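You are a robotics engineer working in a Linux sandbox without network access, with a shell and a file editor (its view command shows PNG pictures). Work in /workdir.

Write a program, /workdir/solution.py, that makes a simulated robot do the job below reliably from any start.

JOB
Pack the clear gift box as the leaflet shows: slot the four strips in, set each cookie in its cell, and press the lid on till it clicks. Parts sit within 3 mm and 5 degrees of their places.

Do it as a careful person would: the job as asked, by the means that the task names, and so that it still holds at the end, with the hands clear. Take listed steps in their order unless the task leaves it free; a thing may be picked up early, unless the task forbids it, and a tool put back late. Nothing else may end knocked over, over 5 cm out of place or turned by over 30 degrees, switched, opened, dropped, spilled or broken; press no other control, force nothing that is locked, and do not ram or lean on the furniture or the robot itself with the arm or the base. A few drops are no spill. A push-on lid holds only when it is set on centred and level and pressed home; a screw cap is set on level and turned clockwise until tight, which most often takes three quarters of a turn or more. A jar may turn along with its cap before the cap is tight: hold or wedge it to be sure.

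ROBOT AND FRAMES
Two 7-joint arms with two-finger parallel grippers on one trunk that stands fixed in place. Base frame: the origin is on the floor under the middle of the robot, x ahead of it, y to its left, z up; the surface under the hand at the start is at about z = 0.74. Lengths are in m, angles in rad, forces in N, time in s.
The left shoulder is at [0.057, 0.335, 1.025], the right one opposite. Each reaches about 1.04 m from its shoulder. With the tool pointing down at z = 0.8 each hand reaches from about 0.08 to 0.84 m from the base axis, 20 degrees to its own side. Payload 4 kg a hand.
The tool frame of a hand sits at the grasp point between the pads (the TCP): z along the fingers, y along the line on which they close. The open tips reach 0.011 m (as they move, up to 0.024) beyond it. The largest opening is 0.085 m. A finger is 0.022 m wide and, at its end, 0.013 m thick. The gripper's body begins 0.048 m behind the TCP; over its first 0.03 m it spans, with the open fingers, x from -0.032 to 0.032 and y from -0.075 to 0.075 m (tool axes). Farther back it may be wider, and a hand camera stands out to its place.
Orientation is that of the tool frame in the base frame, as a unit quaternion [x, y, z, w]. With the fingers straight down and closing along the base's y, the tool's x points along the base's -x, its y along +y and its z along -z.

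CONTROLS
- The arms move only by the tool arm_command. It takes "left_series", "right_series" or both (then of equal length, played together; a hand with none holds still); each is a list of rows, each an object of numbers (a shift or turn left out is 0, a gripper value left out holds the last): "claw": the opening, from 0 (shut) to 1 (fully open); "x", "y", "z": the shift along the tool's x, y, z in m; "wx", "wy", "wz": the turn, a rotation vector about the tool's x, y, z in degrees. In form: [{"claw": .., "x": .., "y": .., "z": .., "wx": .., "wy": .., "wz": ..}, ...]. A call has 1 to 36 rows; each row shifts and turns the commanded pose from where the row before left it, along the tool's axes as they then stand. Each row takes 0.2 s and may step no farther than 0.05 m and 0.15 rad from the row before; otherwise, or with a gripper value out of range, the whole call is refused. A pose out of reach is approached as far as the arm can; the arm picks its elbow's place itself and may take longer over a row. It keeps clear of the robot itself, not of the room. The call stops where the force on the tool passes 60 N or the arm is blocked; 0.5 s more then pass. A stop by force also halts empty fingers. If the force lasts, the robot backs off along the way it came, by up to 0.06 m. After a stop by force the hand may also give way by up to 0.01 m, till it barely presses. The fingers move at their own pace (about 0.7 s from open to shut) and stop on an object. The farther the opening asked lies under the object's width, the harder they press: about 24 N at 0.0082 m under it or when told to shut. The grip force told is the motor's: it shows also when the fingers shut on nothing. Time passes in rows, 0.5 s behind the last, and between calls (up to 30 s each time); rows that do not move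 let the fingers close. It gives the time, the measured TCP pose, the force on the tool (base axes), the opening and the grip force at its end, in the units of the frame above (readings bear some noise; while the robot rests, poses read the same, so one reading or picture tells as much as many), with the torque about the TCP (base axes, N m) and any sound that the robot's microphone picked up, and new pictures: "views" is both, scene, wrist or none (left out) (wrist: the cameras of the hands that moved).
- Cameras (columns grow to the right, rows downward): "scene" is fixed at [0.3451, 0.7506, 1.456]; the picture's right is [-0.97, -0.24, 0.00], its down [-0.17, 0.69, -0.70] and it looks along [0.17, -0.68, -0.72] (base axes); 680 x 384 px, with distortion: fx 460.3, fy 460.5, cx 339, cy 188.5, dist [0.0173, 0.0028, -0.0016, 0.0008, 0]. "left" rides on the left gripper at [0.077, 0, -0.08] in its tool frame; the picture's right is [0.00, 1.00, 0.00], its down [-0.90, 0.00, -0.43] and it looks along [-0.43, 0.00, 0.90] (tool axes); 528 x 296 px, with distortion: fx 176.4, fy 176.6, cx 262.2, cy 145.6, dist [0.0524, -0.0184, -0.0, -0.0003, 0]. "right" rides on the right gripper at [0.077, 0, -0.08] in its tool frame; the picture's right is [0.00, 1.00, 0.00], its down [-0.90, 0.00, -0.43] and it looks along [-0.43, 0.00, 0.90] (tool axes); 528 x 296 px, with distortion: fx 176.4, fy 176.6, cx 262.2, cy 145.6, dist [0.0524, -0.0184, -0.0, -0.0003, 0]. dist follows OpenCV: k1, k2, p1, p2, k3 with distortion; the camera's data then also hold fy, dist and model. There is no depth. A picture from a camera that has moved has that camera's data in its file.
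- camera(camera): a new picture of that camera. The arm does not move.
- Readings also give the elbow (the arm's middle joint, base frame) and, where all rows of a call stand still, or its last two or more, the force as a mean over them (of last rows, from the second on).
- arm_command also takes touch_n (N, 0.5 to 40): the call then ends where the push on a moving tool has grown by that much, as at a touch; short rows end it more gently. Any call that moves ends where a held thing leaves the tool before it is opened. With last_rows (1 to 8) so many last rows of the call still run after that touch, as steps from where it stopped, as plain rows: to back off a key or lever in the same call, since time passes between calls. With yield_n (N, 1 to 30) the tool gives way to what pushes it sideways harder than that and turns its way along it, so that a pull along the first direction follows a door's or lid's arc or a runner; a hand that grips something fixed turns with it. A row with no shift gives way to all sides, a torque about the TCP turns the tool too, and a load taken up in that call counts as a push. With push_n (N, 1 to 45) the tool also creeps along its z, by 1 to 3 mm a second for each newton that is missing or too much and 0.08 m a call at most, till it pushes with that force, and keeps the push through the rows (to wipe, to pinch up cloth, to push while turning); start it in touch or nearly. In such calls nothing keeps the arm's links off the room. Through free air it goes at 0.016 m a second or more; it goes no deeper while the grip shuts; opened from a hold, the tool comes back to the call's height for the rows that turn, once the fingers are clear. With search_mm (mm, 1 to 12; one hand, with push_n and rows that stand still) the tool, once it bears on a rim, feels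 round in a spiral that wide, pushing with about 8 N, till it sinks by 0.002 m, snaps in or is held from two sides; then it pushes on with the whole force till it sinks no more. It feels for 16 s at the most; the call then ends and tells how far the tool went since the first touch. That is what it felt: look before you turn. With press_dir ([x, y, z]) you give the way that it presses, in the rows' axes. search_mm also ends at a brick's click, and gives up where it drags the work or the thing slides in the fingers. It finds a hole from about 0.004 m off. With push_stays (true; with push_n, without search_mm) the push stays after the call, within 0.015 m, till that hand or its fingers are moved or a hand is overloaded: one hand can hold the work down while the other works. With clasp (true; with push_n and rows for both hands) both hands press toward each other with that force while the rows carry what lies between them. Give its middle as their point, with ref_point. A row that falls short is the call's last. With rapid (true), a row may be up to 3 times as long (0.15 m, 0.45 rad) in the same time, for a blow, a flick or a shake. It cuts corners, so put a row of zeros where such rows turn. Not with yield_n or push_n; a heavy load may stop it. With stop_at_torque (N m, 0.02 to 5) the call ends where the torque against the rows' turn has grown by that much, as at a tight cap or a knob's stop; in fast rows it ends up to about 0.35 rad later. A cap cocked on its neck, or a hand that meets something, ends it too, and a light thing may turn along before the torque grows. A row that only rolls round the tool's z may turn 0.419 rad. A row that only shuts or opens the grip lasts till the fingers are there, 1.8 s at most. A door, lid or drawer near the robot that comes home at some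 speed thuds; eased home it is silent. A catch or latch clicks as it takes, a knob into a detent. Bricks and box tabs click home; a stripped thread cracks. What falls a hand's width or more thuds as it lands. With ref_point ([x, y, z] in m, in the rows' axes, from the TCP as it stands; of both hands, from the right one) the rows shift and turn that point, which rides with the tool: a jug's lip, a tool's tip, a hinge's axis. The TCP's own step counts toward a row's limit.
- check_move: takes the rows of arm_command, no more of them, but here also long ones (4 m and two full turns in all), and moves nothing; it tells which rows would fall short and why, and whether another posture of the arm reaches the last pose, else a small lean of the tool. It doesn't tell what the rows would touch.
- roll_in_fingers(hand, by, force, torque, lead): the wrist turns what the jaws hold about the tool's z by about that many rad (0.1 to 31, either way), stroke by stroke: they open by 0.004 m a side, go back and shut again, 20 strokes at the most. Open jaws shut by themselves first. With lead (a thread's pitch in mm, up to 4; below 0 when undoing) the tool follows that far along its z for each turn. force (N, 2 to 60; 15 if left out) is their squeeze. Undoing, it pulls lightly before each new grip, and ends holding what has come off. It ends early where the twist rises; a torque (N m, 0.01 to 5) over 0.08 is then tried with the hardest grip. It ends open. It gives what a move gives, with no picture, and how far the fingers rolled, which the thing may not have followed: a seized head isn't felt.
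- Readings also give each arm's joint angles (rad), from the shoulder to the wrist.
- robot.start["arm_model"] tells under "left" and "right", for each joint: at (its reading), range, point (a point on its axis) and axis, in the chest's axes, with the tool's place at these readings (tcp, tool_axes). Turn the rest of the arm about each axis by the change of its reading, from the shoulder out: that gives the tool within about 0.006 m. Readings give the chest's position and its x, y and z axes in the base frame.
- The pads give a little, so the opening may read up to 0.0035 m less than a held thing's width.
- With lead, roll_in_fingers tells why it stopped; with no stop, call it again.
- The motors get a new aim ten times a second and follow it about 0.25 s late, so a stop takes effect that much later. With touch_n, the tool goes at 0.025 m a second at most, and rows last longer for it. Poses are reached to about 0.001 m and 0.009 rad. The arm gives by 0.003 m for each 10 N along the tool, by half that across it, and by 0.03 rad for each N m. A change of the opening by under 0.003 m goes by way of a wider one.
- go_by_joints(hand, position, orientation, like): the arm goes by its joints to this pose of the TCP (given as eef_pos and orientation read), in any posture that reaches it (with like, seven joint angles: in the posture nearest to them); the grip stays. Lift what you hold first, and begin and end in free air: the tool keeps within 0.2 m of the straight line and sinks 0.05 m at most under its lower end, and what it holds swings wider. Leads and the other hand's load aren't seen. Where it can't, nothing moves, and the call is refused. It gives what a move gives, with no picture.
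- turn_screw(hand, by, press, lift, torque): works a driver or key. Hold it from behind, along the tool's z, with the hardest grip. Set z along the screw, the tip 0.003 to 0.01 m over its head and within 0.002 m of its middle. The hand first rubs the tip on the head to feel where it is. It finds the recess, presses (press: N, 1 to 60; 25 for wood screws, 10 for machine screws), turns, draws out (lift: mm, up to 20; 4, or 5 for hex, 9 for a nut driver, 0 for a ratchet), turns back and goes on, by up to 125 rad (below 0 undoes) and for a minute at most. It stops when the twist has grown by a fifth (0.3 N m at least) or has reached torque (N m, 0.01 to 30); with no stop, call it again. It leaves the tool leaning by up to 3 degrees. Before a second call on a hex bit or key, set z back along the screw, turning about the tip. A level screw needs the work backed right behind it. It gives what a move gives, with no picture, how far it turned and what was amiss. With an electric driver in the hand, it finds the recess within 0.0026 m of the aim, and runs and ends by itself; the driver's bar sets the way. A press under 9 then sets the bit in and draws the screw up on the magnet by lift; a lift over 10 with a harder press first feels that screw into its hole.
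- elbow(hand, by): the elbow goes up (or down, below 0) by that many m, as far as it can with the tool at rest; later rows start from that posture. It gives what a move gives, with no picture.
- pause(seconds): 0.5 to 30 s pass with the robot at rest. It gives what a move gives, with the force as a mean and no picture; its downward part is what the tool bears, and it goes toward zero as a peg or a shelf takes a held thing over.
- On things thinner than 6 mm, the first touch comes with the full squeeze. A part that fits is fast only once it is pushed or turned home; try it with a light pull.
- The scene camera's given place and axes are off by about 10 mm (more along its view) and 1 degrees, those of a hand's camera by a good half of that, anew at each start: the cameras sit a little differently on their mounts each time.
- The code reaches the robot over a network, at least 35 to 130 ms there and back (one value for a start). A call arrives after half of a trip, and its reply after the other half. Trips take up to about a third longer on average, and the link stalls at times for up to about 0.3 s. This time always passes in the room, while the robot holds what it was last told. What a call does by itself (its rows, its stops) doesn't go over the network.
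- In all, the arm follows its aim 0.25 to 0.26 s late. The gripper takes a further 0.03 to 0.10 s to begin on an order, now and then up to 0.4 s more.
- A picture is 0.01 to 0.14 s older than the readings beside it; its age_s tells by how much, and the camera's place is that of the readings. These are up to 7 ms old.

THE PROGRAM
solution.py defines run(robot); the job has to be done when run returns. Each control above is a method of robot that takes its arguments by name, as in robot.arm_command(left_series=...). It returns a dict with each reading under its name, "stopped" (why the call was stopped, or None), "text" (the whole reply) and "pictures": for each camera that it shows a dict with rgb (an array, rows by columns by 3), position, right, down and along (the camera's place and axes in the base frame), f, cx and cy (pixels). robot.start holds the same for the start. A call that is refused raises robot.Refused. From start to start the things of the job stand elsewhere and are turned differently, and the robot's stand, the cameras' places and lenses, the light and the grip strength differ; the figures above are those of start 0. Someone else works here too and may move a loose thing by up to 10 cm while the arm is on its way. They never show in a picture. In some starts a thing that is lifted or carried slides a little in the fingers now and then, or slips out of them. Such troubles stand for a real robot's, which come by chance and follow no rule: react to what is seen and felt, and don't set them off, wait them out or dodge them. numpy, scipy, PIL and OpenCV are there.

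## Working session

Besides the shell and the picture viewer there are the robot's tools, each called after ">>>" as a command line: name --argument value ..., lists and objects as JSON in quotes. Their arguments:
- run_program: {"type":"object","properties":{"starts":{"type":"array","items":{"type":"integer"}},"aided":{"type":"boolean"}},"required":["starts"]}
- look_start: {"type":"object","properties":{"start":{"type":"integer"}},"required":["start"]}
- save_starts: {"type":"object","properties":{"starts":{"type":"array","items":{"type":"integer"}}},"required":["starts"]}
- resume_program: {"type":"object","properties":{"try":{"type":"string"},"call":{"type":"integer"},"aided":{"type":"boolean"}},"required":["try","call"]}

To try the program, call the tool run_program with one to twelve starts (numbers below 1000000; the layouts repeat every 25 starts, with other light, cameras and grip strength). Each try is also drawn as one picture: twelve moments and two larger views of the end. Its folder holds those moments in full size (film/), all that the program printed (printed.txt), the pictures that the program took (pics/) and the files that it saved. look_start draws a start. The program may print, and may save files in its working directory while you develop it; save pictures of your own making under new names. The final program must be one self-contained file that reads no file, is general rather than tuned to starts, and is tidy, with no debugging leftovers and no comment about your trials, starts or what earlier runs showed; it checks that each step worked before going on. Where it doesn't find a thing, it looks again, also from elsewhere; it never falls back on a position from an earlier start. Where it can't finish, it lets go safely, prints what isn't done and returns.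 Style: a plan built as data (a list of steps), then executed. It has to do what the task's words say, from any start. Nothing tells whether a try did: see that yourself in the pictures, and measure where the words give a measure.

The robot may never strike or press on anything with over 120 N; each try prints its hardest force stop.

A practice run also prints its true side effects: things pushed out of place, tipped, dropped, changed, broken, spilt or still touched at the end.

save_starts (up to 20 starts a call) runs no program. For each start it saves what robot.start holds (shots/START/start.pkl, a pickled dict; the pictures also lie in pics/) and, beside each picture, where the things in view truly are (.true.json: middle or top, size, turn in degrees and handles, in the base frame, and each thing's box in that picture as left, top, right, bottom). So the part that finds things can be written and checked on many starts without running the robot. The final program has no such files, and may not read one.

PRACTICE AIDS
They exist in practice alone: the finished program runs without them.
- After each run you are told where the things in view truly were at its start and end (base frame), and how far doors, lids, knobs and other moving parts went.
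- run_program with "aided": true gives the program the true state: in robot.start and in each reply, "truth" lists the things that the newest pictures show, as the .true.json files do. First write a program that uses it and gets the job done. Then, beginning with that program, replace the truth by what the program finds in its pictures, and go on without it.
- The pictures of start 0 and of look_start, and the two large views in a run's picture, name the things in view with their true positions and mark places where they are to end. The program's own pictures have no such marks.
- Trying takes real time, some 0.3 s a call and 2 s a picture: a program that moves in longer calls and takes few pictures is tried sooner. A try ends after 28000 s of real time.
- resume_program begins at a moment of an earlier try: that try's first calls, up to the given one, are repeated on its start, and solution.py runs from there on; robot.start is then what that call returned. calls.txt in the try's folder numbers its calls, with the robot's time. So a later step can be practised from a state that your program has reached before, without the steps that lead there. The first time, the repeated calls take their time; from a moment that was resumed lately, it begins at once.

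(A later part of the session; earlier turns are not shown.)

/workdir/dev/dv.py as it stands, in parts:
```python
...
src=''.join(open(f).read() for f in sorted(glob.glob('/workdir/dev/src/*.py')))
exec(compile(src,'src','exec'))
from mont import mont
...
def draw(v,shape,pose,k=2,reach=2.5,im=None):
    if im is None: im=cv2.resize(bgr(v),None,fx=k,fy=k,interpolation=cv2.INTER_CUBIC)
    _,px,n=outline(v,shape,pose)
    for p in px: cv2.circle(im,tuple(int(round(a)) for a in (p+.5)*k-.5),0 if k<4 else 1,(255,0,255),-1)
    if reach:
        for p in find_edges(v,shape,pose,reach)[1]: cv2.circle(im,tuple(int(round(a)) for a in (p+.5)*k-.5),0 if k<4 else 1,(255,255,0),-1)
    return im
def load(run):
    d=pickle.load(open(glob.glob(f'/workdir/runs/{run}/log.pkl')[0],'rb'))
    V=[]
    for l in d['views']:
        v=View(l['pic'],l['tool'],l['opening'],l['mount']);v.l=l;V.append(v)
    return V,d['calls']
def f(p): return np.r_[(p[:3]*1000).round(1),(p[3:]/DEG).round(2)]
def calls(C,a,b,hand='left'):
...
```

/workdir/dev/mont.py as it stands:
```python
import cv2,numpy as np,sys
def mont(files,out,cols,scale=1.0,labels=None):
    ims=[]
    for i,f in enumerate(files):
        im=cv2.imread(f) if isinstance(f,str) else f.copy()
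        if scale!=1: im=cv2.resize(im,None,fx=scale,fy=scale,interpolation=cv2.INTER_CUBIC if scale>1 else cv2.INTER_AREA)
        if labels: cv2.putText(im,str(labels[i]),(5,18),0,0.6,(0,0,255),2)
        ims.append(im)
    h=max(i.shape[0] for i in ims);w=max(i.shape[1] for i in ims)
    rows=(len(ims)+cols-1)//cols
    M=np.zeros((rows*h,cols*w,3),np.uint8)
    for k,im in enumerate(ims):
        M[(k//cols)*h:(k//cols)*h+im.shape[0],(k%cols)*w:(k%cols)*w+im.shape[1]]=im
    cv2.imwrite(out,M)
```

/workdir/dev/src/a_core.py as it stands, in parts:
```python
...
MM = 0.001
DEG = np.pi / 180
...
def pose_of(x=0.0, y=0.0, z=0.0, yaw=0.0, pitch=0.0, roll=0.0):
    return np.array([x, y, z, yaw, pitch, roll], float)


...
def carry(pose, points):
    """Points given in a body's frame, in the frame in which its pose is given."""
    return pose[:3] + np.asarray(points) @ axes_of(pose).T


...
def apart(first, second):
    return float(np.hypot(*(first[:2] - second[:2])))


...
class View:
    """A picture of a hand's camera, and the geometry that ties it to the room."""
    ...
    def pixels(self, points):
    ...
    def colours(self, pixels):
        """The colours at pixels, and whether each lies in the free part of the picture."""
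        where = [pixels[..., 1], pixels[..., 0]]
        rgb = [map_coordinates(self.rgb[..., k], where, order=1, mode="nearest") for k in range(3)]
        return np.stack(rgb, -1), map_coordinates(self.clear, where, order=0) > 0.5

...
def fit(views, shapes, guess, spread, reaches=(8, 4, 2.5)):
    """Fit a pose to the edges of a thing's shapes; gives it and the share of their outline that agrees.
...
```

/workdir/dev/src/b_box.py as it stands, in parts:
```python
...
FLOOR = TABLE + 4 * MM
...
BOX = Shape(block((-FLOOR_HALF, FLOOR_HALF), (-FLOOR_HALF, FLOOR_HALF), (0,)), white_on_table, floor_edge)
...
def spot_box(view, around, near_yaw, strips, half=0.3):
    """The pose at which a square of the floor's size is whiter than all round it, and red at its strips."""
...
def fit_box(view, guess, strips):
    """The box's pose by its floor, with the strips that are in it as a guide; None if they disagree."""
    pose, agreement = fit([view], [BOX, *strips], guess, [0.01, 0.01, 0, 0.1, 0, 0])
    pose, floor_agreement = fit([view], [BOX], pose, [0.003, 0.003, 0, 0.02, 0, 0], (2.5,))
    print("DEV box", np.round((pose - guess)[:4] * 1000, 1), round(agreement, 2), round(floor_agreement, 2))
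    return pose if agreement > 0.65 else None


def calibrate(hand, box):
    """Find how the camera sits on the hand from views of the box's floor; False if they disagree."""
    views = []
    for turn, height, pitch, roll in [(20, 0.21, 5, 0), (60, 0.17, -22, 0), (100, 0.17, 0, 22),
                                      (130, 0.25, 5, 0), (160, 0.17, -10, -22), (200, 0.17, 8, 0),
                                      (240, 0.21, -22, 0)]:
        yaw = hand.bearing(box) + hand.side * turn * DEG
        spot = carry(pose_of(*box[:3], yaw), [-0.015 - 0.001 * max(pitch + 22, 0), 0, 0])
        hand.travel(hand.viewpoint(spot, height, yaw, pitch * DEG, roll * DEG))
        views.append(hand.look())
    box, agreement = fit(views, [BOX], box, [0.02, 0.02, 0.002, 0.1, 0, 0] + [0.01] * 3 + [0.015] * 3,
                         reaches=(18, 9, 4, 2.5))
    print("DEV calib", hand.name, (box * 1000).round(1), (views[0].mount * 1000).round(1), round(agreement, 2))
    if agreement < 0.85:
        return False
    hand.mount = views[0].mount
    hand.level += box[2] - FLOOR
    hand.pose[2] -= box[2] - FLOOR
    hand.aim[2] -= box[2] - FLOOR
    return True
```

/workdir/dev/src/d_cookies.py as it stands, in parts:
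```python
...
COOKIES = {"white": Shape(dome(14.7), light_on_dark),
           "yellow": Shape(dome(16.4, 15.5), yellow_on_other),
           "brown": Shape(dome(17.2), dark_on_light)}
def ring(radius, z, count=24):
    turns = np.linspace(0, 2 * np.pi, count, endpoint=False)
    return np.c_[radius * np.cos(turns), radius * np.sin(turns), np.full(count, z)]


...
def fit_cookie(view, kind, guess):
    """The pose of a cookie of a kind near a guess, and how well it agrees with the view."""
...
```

View /workdir/dev/o1.png

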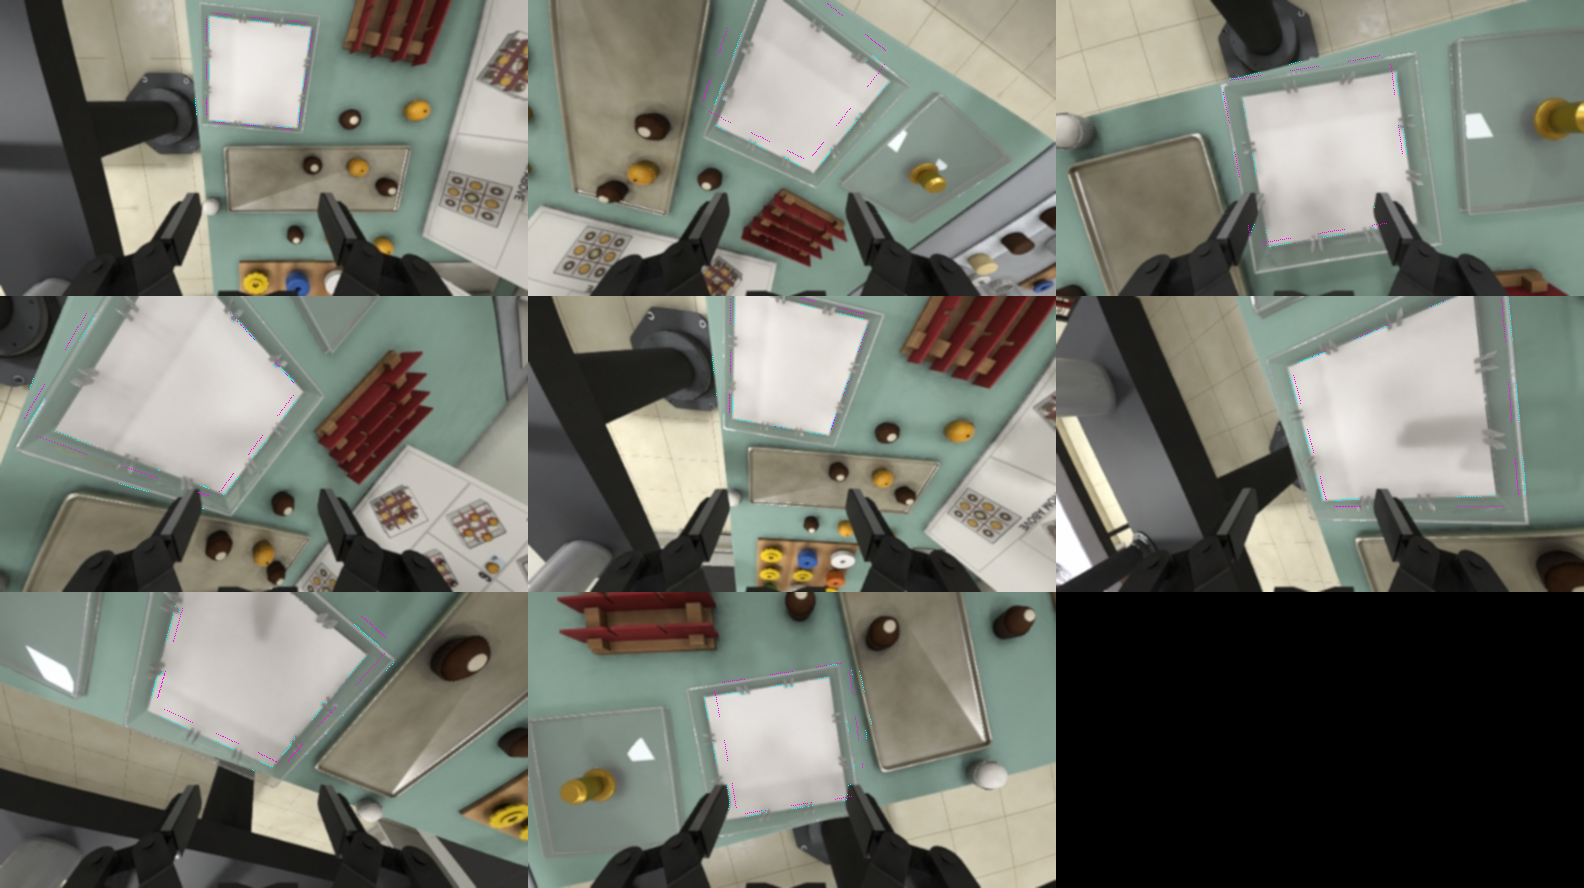

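```bash
cd /workdir/dev; cat > t3.py <<'E'
from dv import *
import os
SP=[0.02, 0.02, 0.002, 0.1, 0, 0] + [0.01] * 3 + [0.015] * 3
sets=[]
for run in sorted(glob.glob('/workdir/runs/02[234]_*')):
    V,C=load(os.path.basename(run))
    idx=[i for i,v in enumerate(V) if 'calibrate' in v.l['where'][-1]]
    for k in range(0,len(idx),7):
        sets.append((os.path.basename(run),V[idx[k]-1].l,[V[i].l for i in idx[k:k+7]]))
pickle.dump(sets,open('calsets.pkl','wb'));print(len(sets))
E
python3 t3.py; cat > t4.py <<'E'
from dv import *
import builtins
SP=[0.02, 0.02, 0.002, 0.1, 0, 0] + [0.01] * 3 + [0.015] * 3
sets=pickle.load(open('calsets.pkl','rb'))
P=print
def print(*a): pass
def mk(l,m): return View(l['pic'],l['tool'],l['opening'],m)
def A(vs,b): return fit(vs,[BOX],b,SP,(18,9,4,2.5))
def B(vs,b): return fit(vs,[BOX],b,SP,(45,30,18,9,4,2.5))
rng=np.random.default_rng(int(sys.argv[1]))
for name,l0,ls in sets[int(sys.argv[1])::2]:
    v0=mk(l0,np.zeros(6)); T=[t for t in (l0['truth'] or []) if 'gift box' in t['name']]
    b=spot_box(v0,pose_of(*v0.eye[:2]),0,[])
    if b is None: P(name,'none');continue
    vs=[mk(l,np.zeros(6)) for l in ls]; t=time.time(); box,a=B(vs,b); m=vs[0].mount; t=time.time()-t
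    res=[]
    if a>0.85:
      for k in range(2):
        m2=m+np.r_[rng.normal(0,0.011,3),rng.normal(0,0.012,3)]
        b=spot_box(mk(l0,m2),box,0,[])
        if b is None: res.append('none');continue
        res.append((int(np.linalg.norm((m2-m)[:2])*1000),[round(float(F([mk(l,m2) for l in ls],b)[1]),2) for F in (A,B)]))
    P(name,l0['hand'][0],round(a,2),(m*1000).round(0),round(t,1),res)
E
(python3 t4.py 0 > a0.txt & python3 t4.py 1 > a1.txt; wait); cat a0.txt a1.txt
```

```text
50
DEV spot 0.53 1.0
DEV spot 0.54 0.98
DEV spot 0.43 0.86
022_start25 r 0.99 [  3.   1. -15.   2.  -3.   1.] 3.1 [(2, [0.99, 0.99]), (17, [0.46, 0.99])]
DEV spot 0.39 1.0
DEV spot 0.53 0.85
DEV spot 0.38 0.79
022_start26 r 0.99 [2. 1. 5. 5. 1. 2.] 1.7 [(25, [0.37, 0.94]), (12, [0.35, 0.98])]
DEV spot 0.59 1.0
DEV spot 0.59 1.0
DEV spot 0.6 1.0
022_start27 r 0.98 [-1. -3.  2. -3. -3. -1.] 1.5 [(9, [0.97, 0.97]), (11, [0.97, 0.97])]
DEV spot 0.59 1.0
DEV spot 0.59 1.0
DEV spot 0.46 1.0
022_start29 r 0.99 [ 2. -3.  1.  2.  3.  4.] 1.3 [(7, [1.0, 1.0]), (17, [0.97, 0.97])]
DEV spot 0.39 1.0
DEV spot 0.36 1.0
DEV spot 0.39 0.82
022_start32 r 0.97 [-2.  7.  5.  1.  4.  2.] 1.9 [(24, [0.47, 0.98]), (14, [0.96, 0.96])]
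DEV spot 0.6 1.0
DEV spot 0.6 1.0
DEV spot 0.6 1.0
022_start33 r 0.99 [-2.  2. -2.  8.  0.  5.] 1.8 [(13, [0.97, 0.97]), (22, [0.96, 0.96])]
DEV spot 0.58 1.0
DEV spot 0.47 1.0
DEV spot 0.6 1.0
022_start34 r 0.99 [ 0. -4.  9. -1. -1.  1.] 2.0 [(12, [0.97, 0.97]), (22, [0.97, 0.97])]
DEV spot 0.25 0.37
022_start35 none
DEV spot 0.59 1.0
DEV spot 0.59 1.0
DEV spot 0.56 1.0
022_start35 l 0.98 [ 4. -6. -3. -1.  2.  8.] 2.7 [(15, [0.97, 0.97]), (17, [0.84, 0.97])]
DEV spot 0.6 1.0
DEV spot 0.49 1.0
DEV spot 0.6 1.0
022_start36 l 1.0 [ 2. -1. -6.  8. -5.  0.] 2.6 [(6, [0.43, 0.99]), (11, [0.99, 0.99])]
DEV spot 0.52 1.0
DEV spot 0.58 1.0
DEV spot 0.51 1.0
022_start37 r 0.97 [-3. -8. 10.  1. -6.  0.] 1.9 [(25, [0.35, 0.94]), (11, [0.99, 0.99])]
DEV spot 0.44 0.99
DEV spot 0.52 0.99
DEV spot 0.52 0.99
023_start38 r 0.96 [-3.  5.  9.  0. 12. -2.] 1.5 [(12, [0.97, 0.97]), (15, [0.94, 0.94])]
DEV spot 0.5 1.0
DEV spot 0.55 1.0
DEV spot 0.59 1.0
023_start39 r 0.98 [-3. -1. 11.  2. -3.  7.] 2.1 [(15, [0.96, 0.96]), (29, [0.45, 0.94])]
DEV spot 0.6 1.0
024_start40 r 0.3 [  2.   4.  -7.  27.  29. -46.] 2.7 []
DEV spot 0.59 1.0
DEV spot 0.36 1.0
DEV spot 0.59 1.0
024_start40 l 0.98 [ 0.  3.  4. -7. -1.  4.] 1.6 [(5, [0.45, 0.98]), (3, [0.98, 0.98])]
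DEV spot 0.55 1.0
DEV spot 0.55 1.0
DEV spot 0.6 1.0
024_start41 r 0.98 [-15.   2.  11.   3.   8.   2.] 2.4 [(3, [0.39, 0.99]), (6, [0.99, 0.99])]
DEV spot 0.58 1.0
DEV spot 0.6 1.0
DEV spot 0.55 1.0
024_start41 r 0.98 [-15.   2.  11.   3.   8.   2.] 2.5 [(20, [0.28, 0.98]), (6, [0.99, 0.99])]
DEV spot 0.59 1.0
DEV spot 0.6 1.0
DEV spot 0.6 1.0
024_start42 r 0.99 [-8.  0.  8.  5. -2.  2.] 2.3 [(11, [0.98, 0.98]), (16, [0.97, 0.97])]
DEV spot 0.46 1.0
DEV spot 0.48 1.0
DEV spot 0.51 0.98
024_start43 r 0.97 [  2.   5.   9.  -6. -10.   1.] 2.5 [(11, [0.97, 0.97]), (8, [0.97, 0.97])]
DEV spot 0.5 1.0
DEV spot 0.57 1.0
DEV spot 0.54 1.0
024_start44 r 0.99 [-5.  2.  8.  1. -4.  9.] 2.5 [(10, [0.99, 0.99]), (25, [0.35, 0.97])]
DEV spot 0.6 1.0
DEV spot 0.56 1.0
DEV spot 0.58 1.0
024_start45 r 0.99 [  4.   2. -10.   8.  -8.  -6.] 2.7 [(6, [0.99, 0.99]), (10, [0.47, 0.97])]
DEV spot 0.56 1.0
DEV spot 0.55 1.0
DEV spot 0.5 1.0
024_start46 r 0.99 [ 2.  2.  7. 11. -1. -9.] 2.4 [(12, [0.49, 0.97]), (18, [0.32, 0.95])]
DEV spot 0.46 1.0
DEV spot 0.38 1.0
DEV spot 0.56 0.83
024_start47 r 0.99 [-1.  2.  1. -5.  0. -2.] 2.0 [(14, [0.99, 0.99]), (28, [0.39, 0.97])]
DEV spot 0.55 1.0
DEV spot 0.57 1.0
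DEV spot 0.55 1.0
024_start48 r 0.98 [ 0.  2.  7. -7.  7. -5.] 2.1 [(15, [0.96, 0.96]), (27, [0.44, 0.92])]
DEV spot 0.59 1.0
DEV spot 0.54 1.0
DEV spot 0.51 1.0
024_start49 r 0.98 [  5.   4. -11.   1.  -0.   8.] 0.9 [(8, [0.95, 0.95]), (32, [0.29, 0.96])]
DEV spot 0.59 1.0
DEV spot 0.6 1.0
DEV spot 0.6 1.0
022_start25 l 0.99 [  1.   2.   2. -10.  -8.  -4.] 2.6 [(9, [0.98, 0.98]), (8, [0.98, 0.98])]
DEV spot 0.56 1.0
DEV spot 0.59 1.0
DEV spot 0.58 1.0
022_start26 l 0.98 [-7. -2.  9. -7.  5. -2.] 1.9 [(8, [0.98, 0.98]), (9, [0.98, 0.98])]
DEV spot 0.59 1.0
DEV spot 0.6 1.0
DEV spot 0.59 1.0
022_start27 l 0.99 [ 1. -3.  1.  1.  0. -7.] 1.3 [(36, [0.29, 0.96]), (26, [0.98, 0.98])]
DEV spot 0.34 1.0
DEV spot 0.36 1.0
DEV spot 0.34 1.0
022_start29 l 0.99 [  1.   1.   8. -10.  10.   5.] 1.9 [(18, [0.98, 0.98]), (10, [0.98, 0.98])]
DEV spot 0.57 1.0
DEV spot 0.56 1.0
DEV spot 0.58 1.0
022_start32 l 0.98 [-3.  1. -5.  5. -6. -1.] 2.1 [(11, [0.99, 0.99]), (15, [0.97, 0.97])]
DEV spot 0.59 1.0
DEV spot 0.47 1.0
DEV spot 0.26 1.0
022_start33 l 1.0 [  6.   3. -11.   8.   7.   4.] 1.4 [(3, [0.98, 0.98]), (8, [0.43, 0.98])]
DEV spot 0.54 1.0
DEV spot 0.6 1.0
DEV spot 0.6 1.0
022_start34 l 0.99 [-0.  2.  7. -9. 11. -8.] 2.3 [(12, [0.98, 0.98]), (5, [0.99, 0.99])]
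DEV spot 0.35 0.98
DEV spot 0.34 0.86
DEV spot 0.33 1.0
022_start35 r 0.97 [  8.   1. -14.   1.   6.  -6.] 2.6 [(12, [0.28, 0.96]), (10, [0.96, 0.96])]
DEV spot 0.6 0.99
DEV spot 0.43 0.99
DEV spot 0.6 0.99
022_start36 r 0.99 [ 2. -3. -5. 11.  1. -7.] 2.0 [(1, [0.97, 0.97]), (7, [0.99, 0.99])]
DEV spot 0.44 0.92
DEV spot 0.38 1.0
DEV spot 0.48 1.0
022_start37 r 0.97 [-3. -8. 10. -0. -7.  1.] 1.5 [(19, [0.97, 0.97]), (0, [1.0, 1.0])]
DEV spot 0.6 1.0
DEV spot 0.37 0.5
DEV spot 0.53 1.0
022_start37 l 0.99 [ 4.  2. -3.  2. -1. -4.] 1.6 ['none', (15, [0.95, 0.95])]
DEV spot 0.6 1.0
DEV spot 0.57 1.0
DEV spot 0.52 1.0
023_start38 l 0.99 [  8.  -1. -15.  -1.   2. -11.] 2.3 [(5, [0.99, 0.99]), (12, [0.98, 0.98])]
DEV spot 0.56 1.0
DEV spot 0.56 1.0
DEV spot 0.51 1.0
023_start39 l 0.99 [-0. -2.  6.  7.  3. -4.] 1.9 [(7, [0.98, 0.98]), (11, [0.98, 0.98])]
DEV spot 0.59 1.0
DEV spot 0.28 1.0
DEV spot 0.6 1.0
024_start40 r 0.98 [-6.  4. -8. -1. -3. -1.] 1.7 [(13, [0.25, 0.94]), (7, [0.99, 0.99])]
DEV spot 0.57 1.0
DEV spot 0.6 1.0
DEV spot 0.6 1.0
024_start41 r 0.99 [-15.   2.  11.   4.   8.   2.] 2.1 [(6, [1.0, 1.0]), (20, [0.97, 0.97])]
DEV spot 0.58 1.0
DEV spot 0.59 1.0
DEV spot 0.57 1.0
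024_start41 r 0.98 [-15.   2.  11.   2.   9.   2.] 2.6 [(5, [0.99, 0.98]), (8, [0.36, 0.98])]
DEV spot 0.58 1.0
DEV spot 0.59 1.0
DEV spot 0.6 1.0
024_start41 r 0.99 [-15.   2.  11.   2.   9.   3.] 2.3 [(31, [0.35, 0.96]), (13, [1.0, 1.0])]
DEV spot 0.58 1.0
DEV spot 0.57 1.0
DEV spot 0.58 1.0
024_start42 l 0.98 [ 1.  4. 11. -2. -0. -5.] 2.6 [(7, [0.97, 0.97]), (9, [0.97, 0.97])]
DEV spot 0.57 1.0
DEV spot 0.57 1.0
DEV spot 0.54 1.0
024_start43 l 0.99 [-3. -2.  0.  2.  3.  1.] 2.4 [(5, [0.98, 0.98]), (3, [0.98, 0.98])]
DEV spot 0.58 1.0
DEV spot 0.59 1.0
DEV spot 0.5 1.0
024_start44 l 1.0 [-3. -2. -3.  3. -0. -8.] 2.7 [(15, [0.99, 0.99]), (5, [1.0, 1.0])]
DEV spot 0.53 1.0
DEV spot 0.57 1.0
DEV spot 0.57 1.0
024_start45 l 0.99 [-2.  2. 13. -0. -2. -4.] 2.0 [(2, [1.0, 1.0]), (18, [0.99, 0.99])]
DEV spot 0.59 1.0
DEV spot 0.6 1.0
DEV spot 0.57 1.0
024_start46 l 0.99 [ 1. -5. -4.  4. -0. -1.] 1.6 [(8, [0.98, 0.98]), (5, [0.99, 0.99])]
DEV spot 0.53 1.0
DEV spot 0.54 1.0
DEV spot 0.28 0.37
024_start47 l 0.98 [-6.  9. -0. -0. -7. -2.] 1.3 [(14, [0.96, 0.96]), 'none']
DEV spot 0.58 1.0
DEV spot 0.4 0.55
DEV spot 0.56 1.0
024_start48 l 0.99 [ 7.  1. -5. -1.  1. 13.] 1.9 ['none', (6, [0.98, 0.98])]
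DEV spot 0.56 1.0
DEV spot 0.54 1.0
DEV spot 0.54 1.0
024_start49 l 0.99 [ 0. -2.  0.  2. -1.  4.] 2.4 [(15, [0.49, 0.97]), (3, [0.99, 0.99])]
```

```bash
cd /workdir/dev; sed -i 's/reaches=(18, 9, 4, 2.5))/reaches=(45, 30, 18, 9, 4, 2.5))/' src/b_box.py
sed -i "s/^exec(compile(src,'src','exec'))/import builtins,os\ndef print(*a,**k):\n    if os.environ.get('V') or not (a and isinstance(a[0],str) and a[0].startswith('DEV')): builtins.print(*a,**k)\nexec(compile(src,'src','exec'))/" dv.py
cat > t5.py <<'E'
from dv import *
V,C=load('024_start42')
ims=[]
for v in V:
    n=v.l['n']
    if 130<=n<=175 and v.l['where'][-1] in('see_box','look_down') and 'centre_cookies' in v.l['where']:
        T=v.l['truth'];B=[t for t in T if 'gift box' in t['name']][0];W=[t for t in T if 'white sugar' in t['name']][0]
        box=fit_box(v,pose_of(*B['centre'][:2],FLOOR,B['yaw']*DEG),[])
        c,a=fit_cookie(v,'white',box)
        print(n,B['centre'],W['centre'],f(box)[:2],f(c)[:2],round(a,2),f(v.tool))
        im=draw(v,COOKIES['white'],c,k=8);p=(v.pixels(carry(c,[0,0,0.015]))*8).astype(int)
        ims.append(im[p[1]-180:p[1]+180,p[0]-180:p[0]+180])
mont(ims,'o1.png',4)
E
python3 t5.py; sed -n '/^160 /,/^18[0-9] /p' ../runs/024_start42/dev.txt | cut -c1-150 | head -12; grep "landed (0, 0)" ../runs/024_start42/dev.txt | tail -2
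```

```text
160 box [ 0.1  0.   0.  -0.3] 1.0 1.0
160 landed (0, 0) [-0.8 -0. ] 0.84
160 done centre the cookie in cell (0, 0)
162 cookie yellow right [ 509.2 -294.7] 1.0
164 hover 0 0.004 [-2.2  2. ] 0.8
166 take yellow cookie [-0.6 -0.6 -0.9 -0.   0.1  0. ] 0.0352 [ 0.1 -0.1  0.2]
169 stands [ 0.4  0.1 -0.1] 0.98
170 drop (1, 0) 49 [ 1.2  0.3  1.2  0.2 -0.   0.1] False
172 done set a yellow cookie in cell (1, 0)
174 box [-0.3 -0.2  0.   0.3] 0.97 0.92
174 landed (1, 0) [1.5 1. ] 1.0
176 slide [-1.5 -1. ] -0.7 True
160 landed (0, 0) [-0.8 -0. ] 0.84
290 landed (0, 0) [-1.  -0.7] 0.86Traceback (most recent call last):
  File "/workdir/dev/t5.py", line 7, in <module>
    T=v.l['truth'];B=[t for t in T if 'gift box' in t['name']][0];W=[t for t in T if 'white sugar' in t['name']][0]
                     ~~~~~~~~~~~~~~~~~~~~~~~~~~~~~~~~~~~~~~~~~^^^
IndexError: list index out of range
```

View /workdir/dev/o1.png

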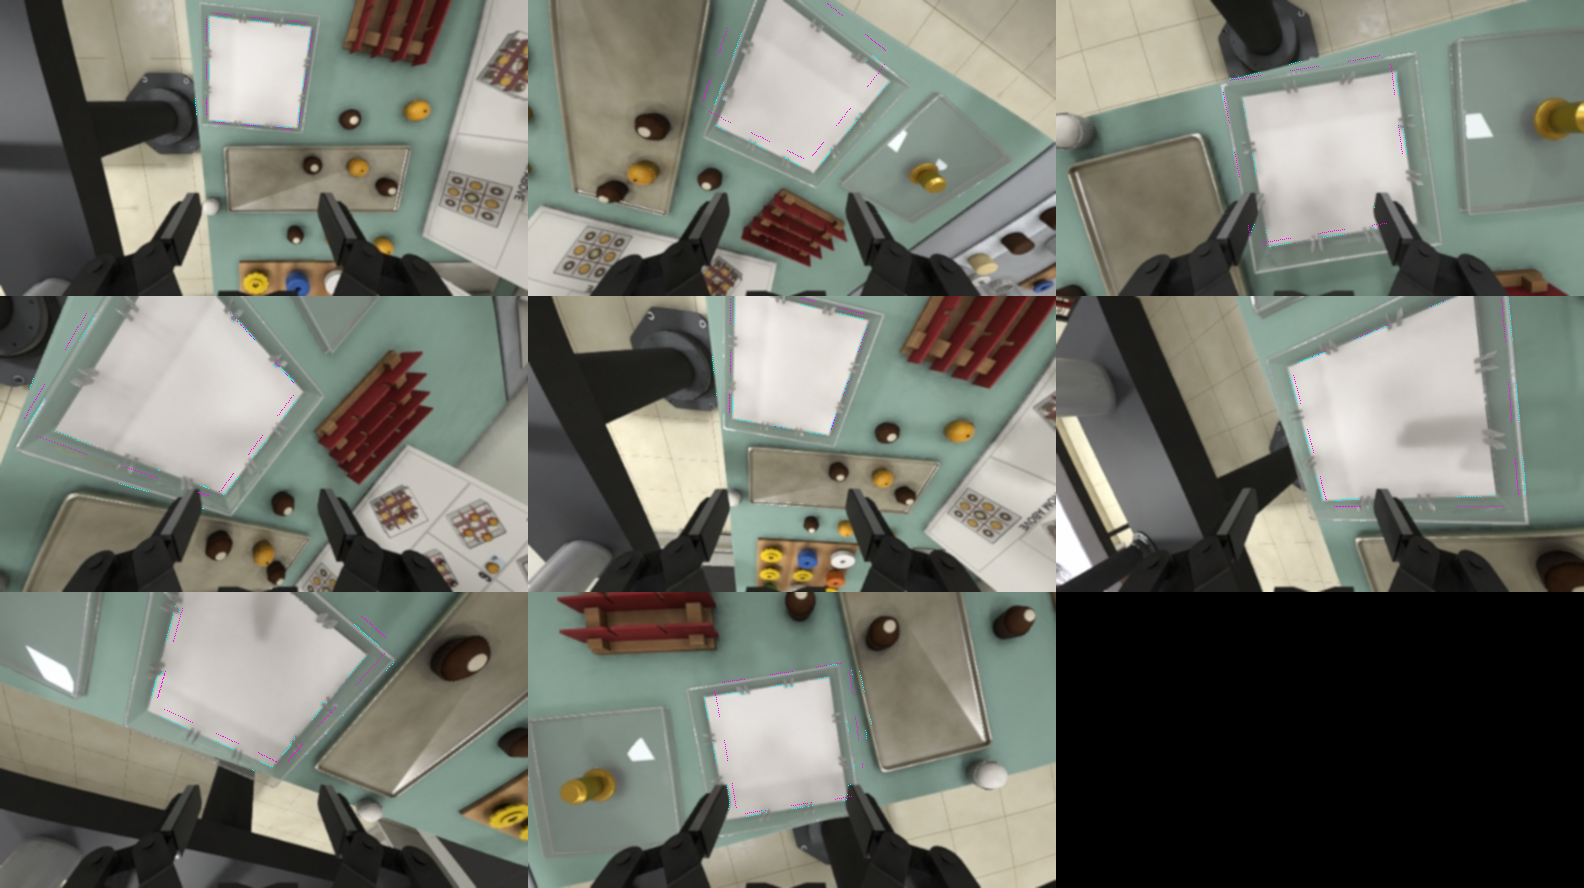

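```bash
cd /workdir/dev; cat > t5.py <<'E'
from dv import *
V,C=load('024_start42')
ims=[]
for v in V:
    n=v.l['n']
    if 130<=n<=175 and 'centre_cookies' in v.l['where']:
        T=v.l['truth'];W=[t['centre'] for t in T if 'white sugar' in t['name']]
        box=fit_box(v,pose_of(0.552,0.076,FLOOR,-3*DEG),[])
        c,a=fit_cookie(v,'white',box)
        print(n,W,f(box)[:2],f(c)[:2],round(a,2),f(v.tool))
        im=draw(v,COOKIES['white'],c,k=8);p=(v.pixels(carry(c,[0,0,0.015]))*8).astype(int)
        ims.append(im[p[1]-180:p[1]+180,p[0]-180:p[0]+180])
mont(ims,'o2.png',4)
calls(C,135,138,'right')
E
python3 t5.py
```

```text
134 [] [552.   76.4] [549.8  76.2] 0.76 [ 514.5    28.6   883.4  -127.36   -9.8    -0.12]
140 [] [551.8  76.6] [549.9  76.9] 0.76 [557.8   15.8  883.5  -84.66 -10.02  -0.2 ]
146 [[0.552, 0.077, 0.757]] [552.1  76.5] [550.5  77.2] 0.86 [543.6   15.5  883.   -98.06  -9.8    0.08]
154 [] [551.9  76.5] [550.2  76.8] 0.68 [ 527.6    19.3   882.7  -112.49   -9.61    0.02]
160 [[0.552, 0.076, 0.757]] [552.   76.5] [551.2  76.4] 0.84 [542.6   14.9  881.9  -99.58 -10.12  -0.08]
174 [[0.552, 0.076, 0.757]] [551.6  76.3] [551.4  76.1] 0.92 [608.7   53.3  882.8  -22.28  -9.99  -0.2 ]
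135 arm_command 13 t 318.5 p [550.1  77.  806.2] asked [ 35.4  48.3 -77.1] err [0.3 0.  0.3] [ 0.23 -0.2  -0.22] F [0.1, 0.6, -0.4] [0.01, 0.01, 0.01] 0.0125 
136 arm_command 23 t 322.1 p [550.4  75.7 793. ] asked [ -0.1  -0.3 -16.2] err [ 0.4 -1.   3. ] [-0.07  0.08 -0.01] F [-0.1, -0.1, -0.8] [0.0, 0.0, 0.02] 0.0125 stopped in row 15 (right hand): the forc
137 arm_command 10 t 324.7 p [552.5  76.4 792.7] asked [ 2.2  0.2 -0.8] err [-0.1  0.5  0.5] [-0.08 -0.08 -0.  ] F [-0.1, -1.0, 2.7] [-0.01, -0.02, -0.02] 0.0128 
138 arm_command 10 t 327.3 p [552.3  76.2 796.5] asked [-0.  0.  6.] err [-0.2 -0.2 -2.2] [0.08 0.08 0.  ] F [-0.2, 0.0, -0.8] [0.01, 0.01, 0.0] 0.0125 
```

View /workdir/dev/o2.png

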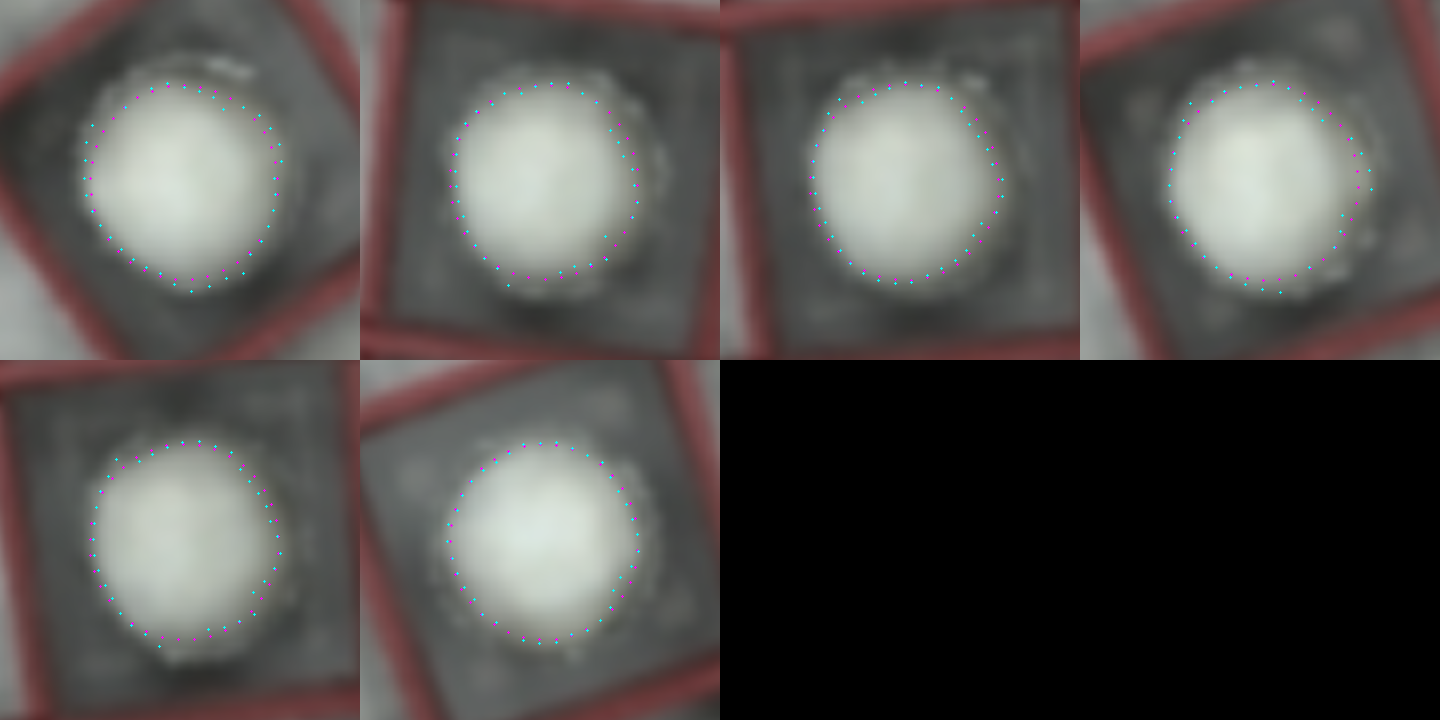

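```bash
cd /workdir/dev; cat > t6.py <<'E'
from dv import *
import os
D=[]
for run in sorted(glob.glob('/workdir/runs/02[234]_*')):
    V,C=load(os.path.basename(run))
    for v in V:
        if 'centre_cookies' in v.l['where']:
            W=[t['centre'] for t in v.l['truth'] or [] if 'white sugar' in t['name'] and abs(t['centre'][2]-0.757)<0.002]
            if W and apart(np.array(W[0]),v.eye)<0.09: D.append((os.path.basename(run),{k:v.l[k] for k in('pic','tool','opening','mount','n')},W[0]))
pickle.dump(D,open('whites.pkl','wb'));print(len(D))
E
python3 t6.py; cat > t7.py <<'E'
from dv import *
D=pickle.load(open('whites.pkl','rb'))
def shade(view,pose,R=19,z=14,inner=8):
    radii=np.arange(inner,R+.1,0.75); n=32
    def res(d):
        p=pose+pose_of(d[0]*MM,d[1]*MM)
        I=np.array([view.colours(view.pixels(carry(p,ring(r*MM,z*MM,n))))[0].mean(-1) for r in radii])
        L=np.log(I+10)
        H=(L*np.exp(2j*np.pi*np.arange(n)/n)).mean(1)
        B=np.c_[np.clip(radii/15,0,1)*np.clip((19-radii)/3,0,1),np.clip((radii-16)/3,0,1)]
        H=H-B@np.linalg.lstsq(B,H,rcond=None)[0]
        return np.r_[H.real,H.imag]
    d=least_squares(res,[0.01,0.01],diff_step=None,x_scale=1,jac='3-point').x
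    return pose+pose_of(d[0]*MM,d[1]*MM)
if __name__=='__main__':
  E={}
  for run,l,W in D[::2]:
    v=View(l['pic'],l['tool'],l['opening'],l['mount']);t=pose_of(*W[:2],FLOOR)
    c,a=fit_cookie(v,'white',t)
    if a<0.5: continue
    E.setdefault('edge',[]).append((c-t)[:2]*1000)
    for R,z,inner in [(19,14,8),(21,14,8),(21,14,11),(21,12,11),(21,16,11)]:
        E.setdefault((R,z,inner),[]).append((shade(v,c,R,z,inner)-t)[:2]*1000)
  for k,e in E.items():
    e=np.array(e);d=np.linalg.norm(e,axis=1);print(k,len(e),e.mean(0),e.std(0),np.percentile(d,[50,90,99,100]))
E
python3 t7.py
```

```text
239
edge 120 [-0.61   -0.0195] [0.57   0.6887] [0.8878 1.6261 2.4177 3.3449]
(19, 14, 8) 120 [-0.4761 -0.063 ] [0.4854 0.6252] [0.8212 1.3083 1.7329 2.5267]
(21, 14, 8) 120 [-0.4792 -0.0197] [0.5375 0.5489] [0.7866 1.3678 1.8756 2.1275]
(21, 14, 11) 120 [-0.4605  0.0513] [0.6838 0.7276] [0.7922 1.3648 3.7933 4.1302]
(21, 12, 11) 120 [-0.3658  0.0204] [0.6708 0.7635] [0.7734 1.3749 3.7185 4.3704]
(21, 16, 11) 120 [-0.5789  0.089 ] [0.7488 0.7245] [0.8519 1.5846 3.9966 4.1811]
```

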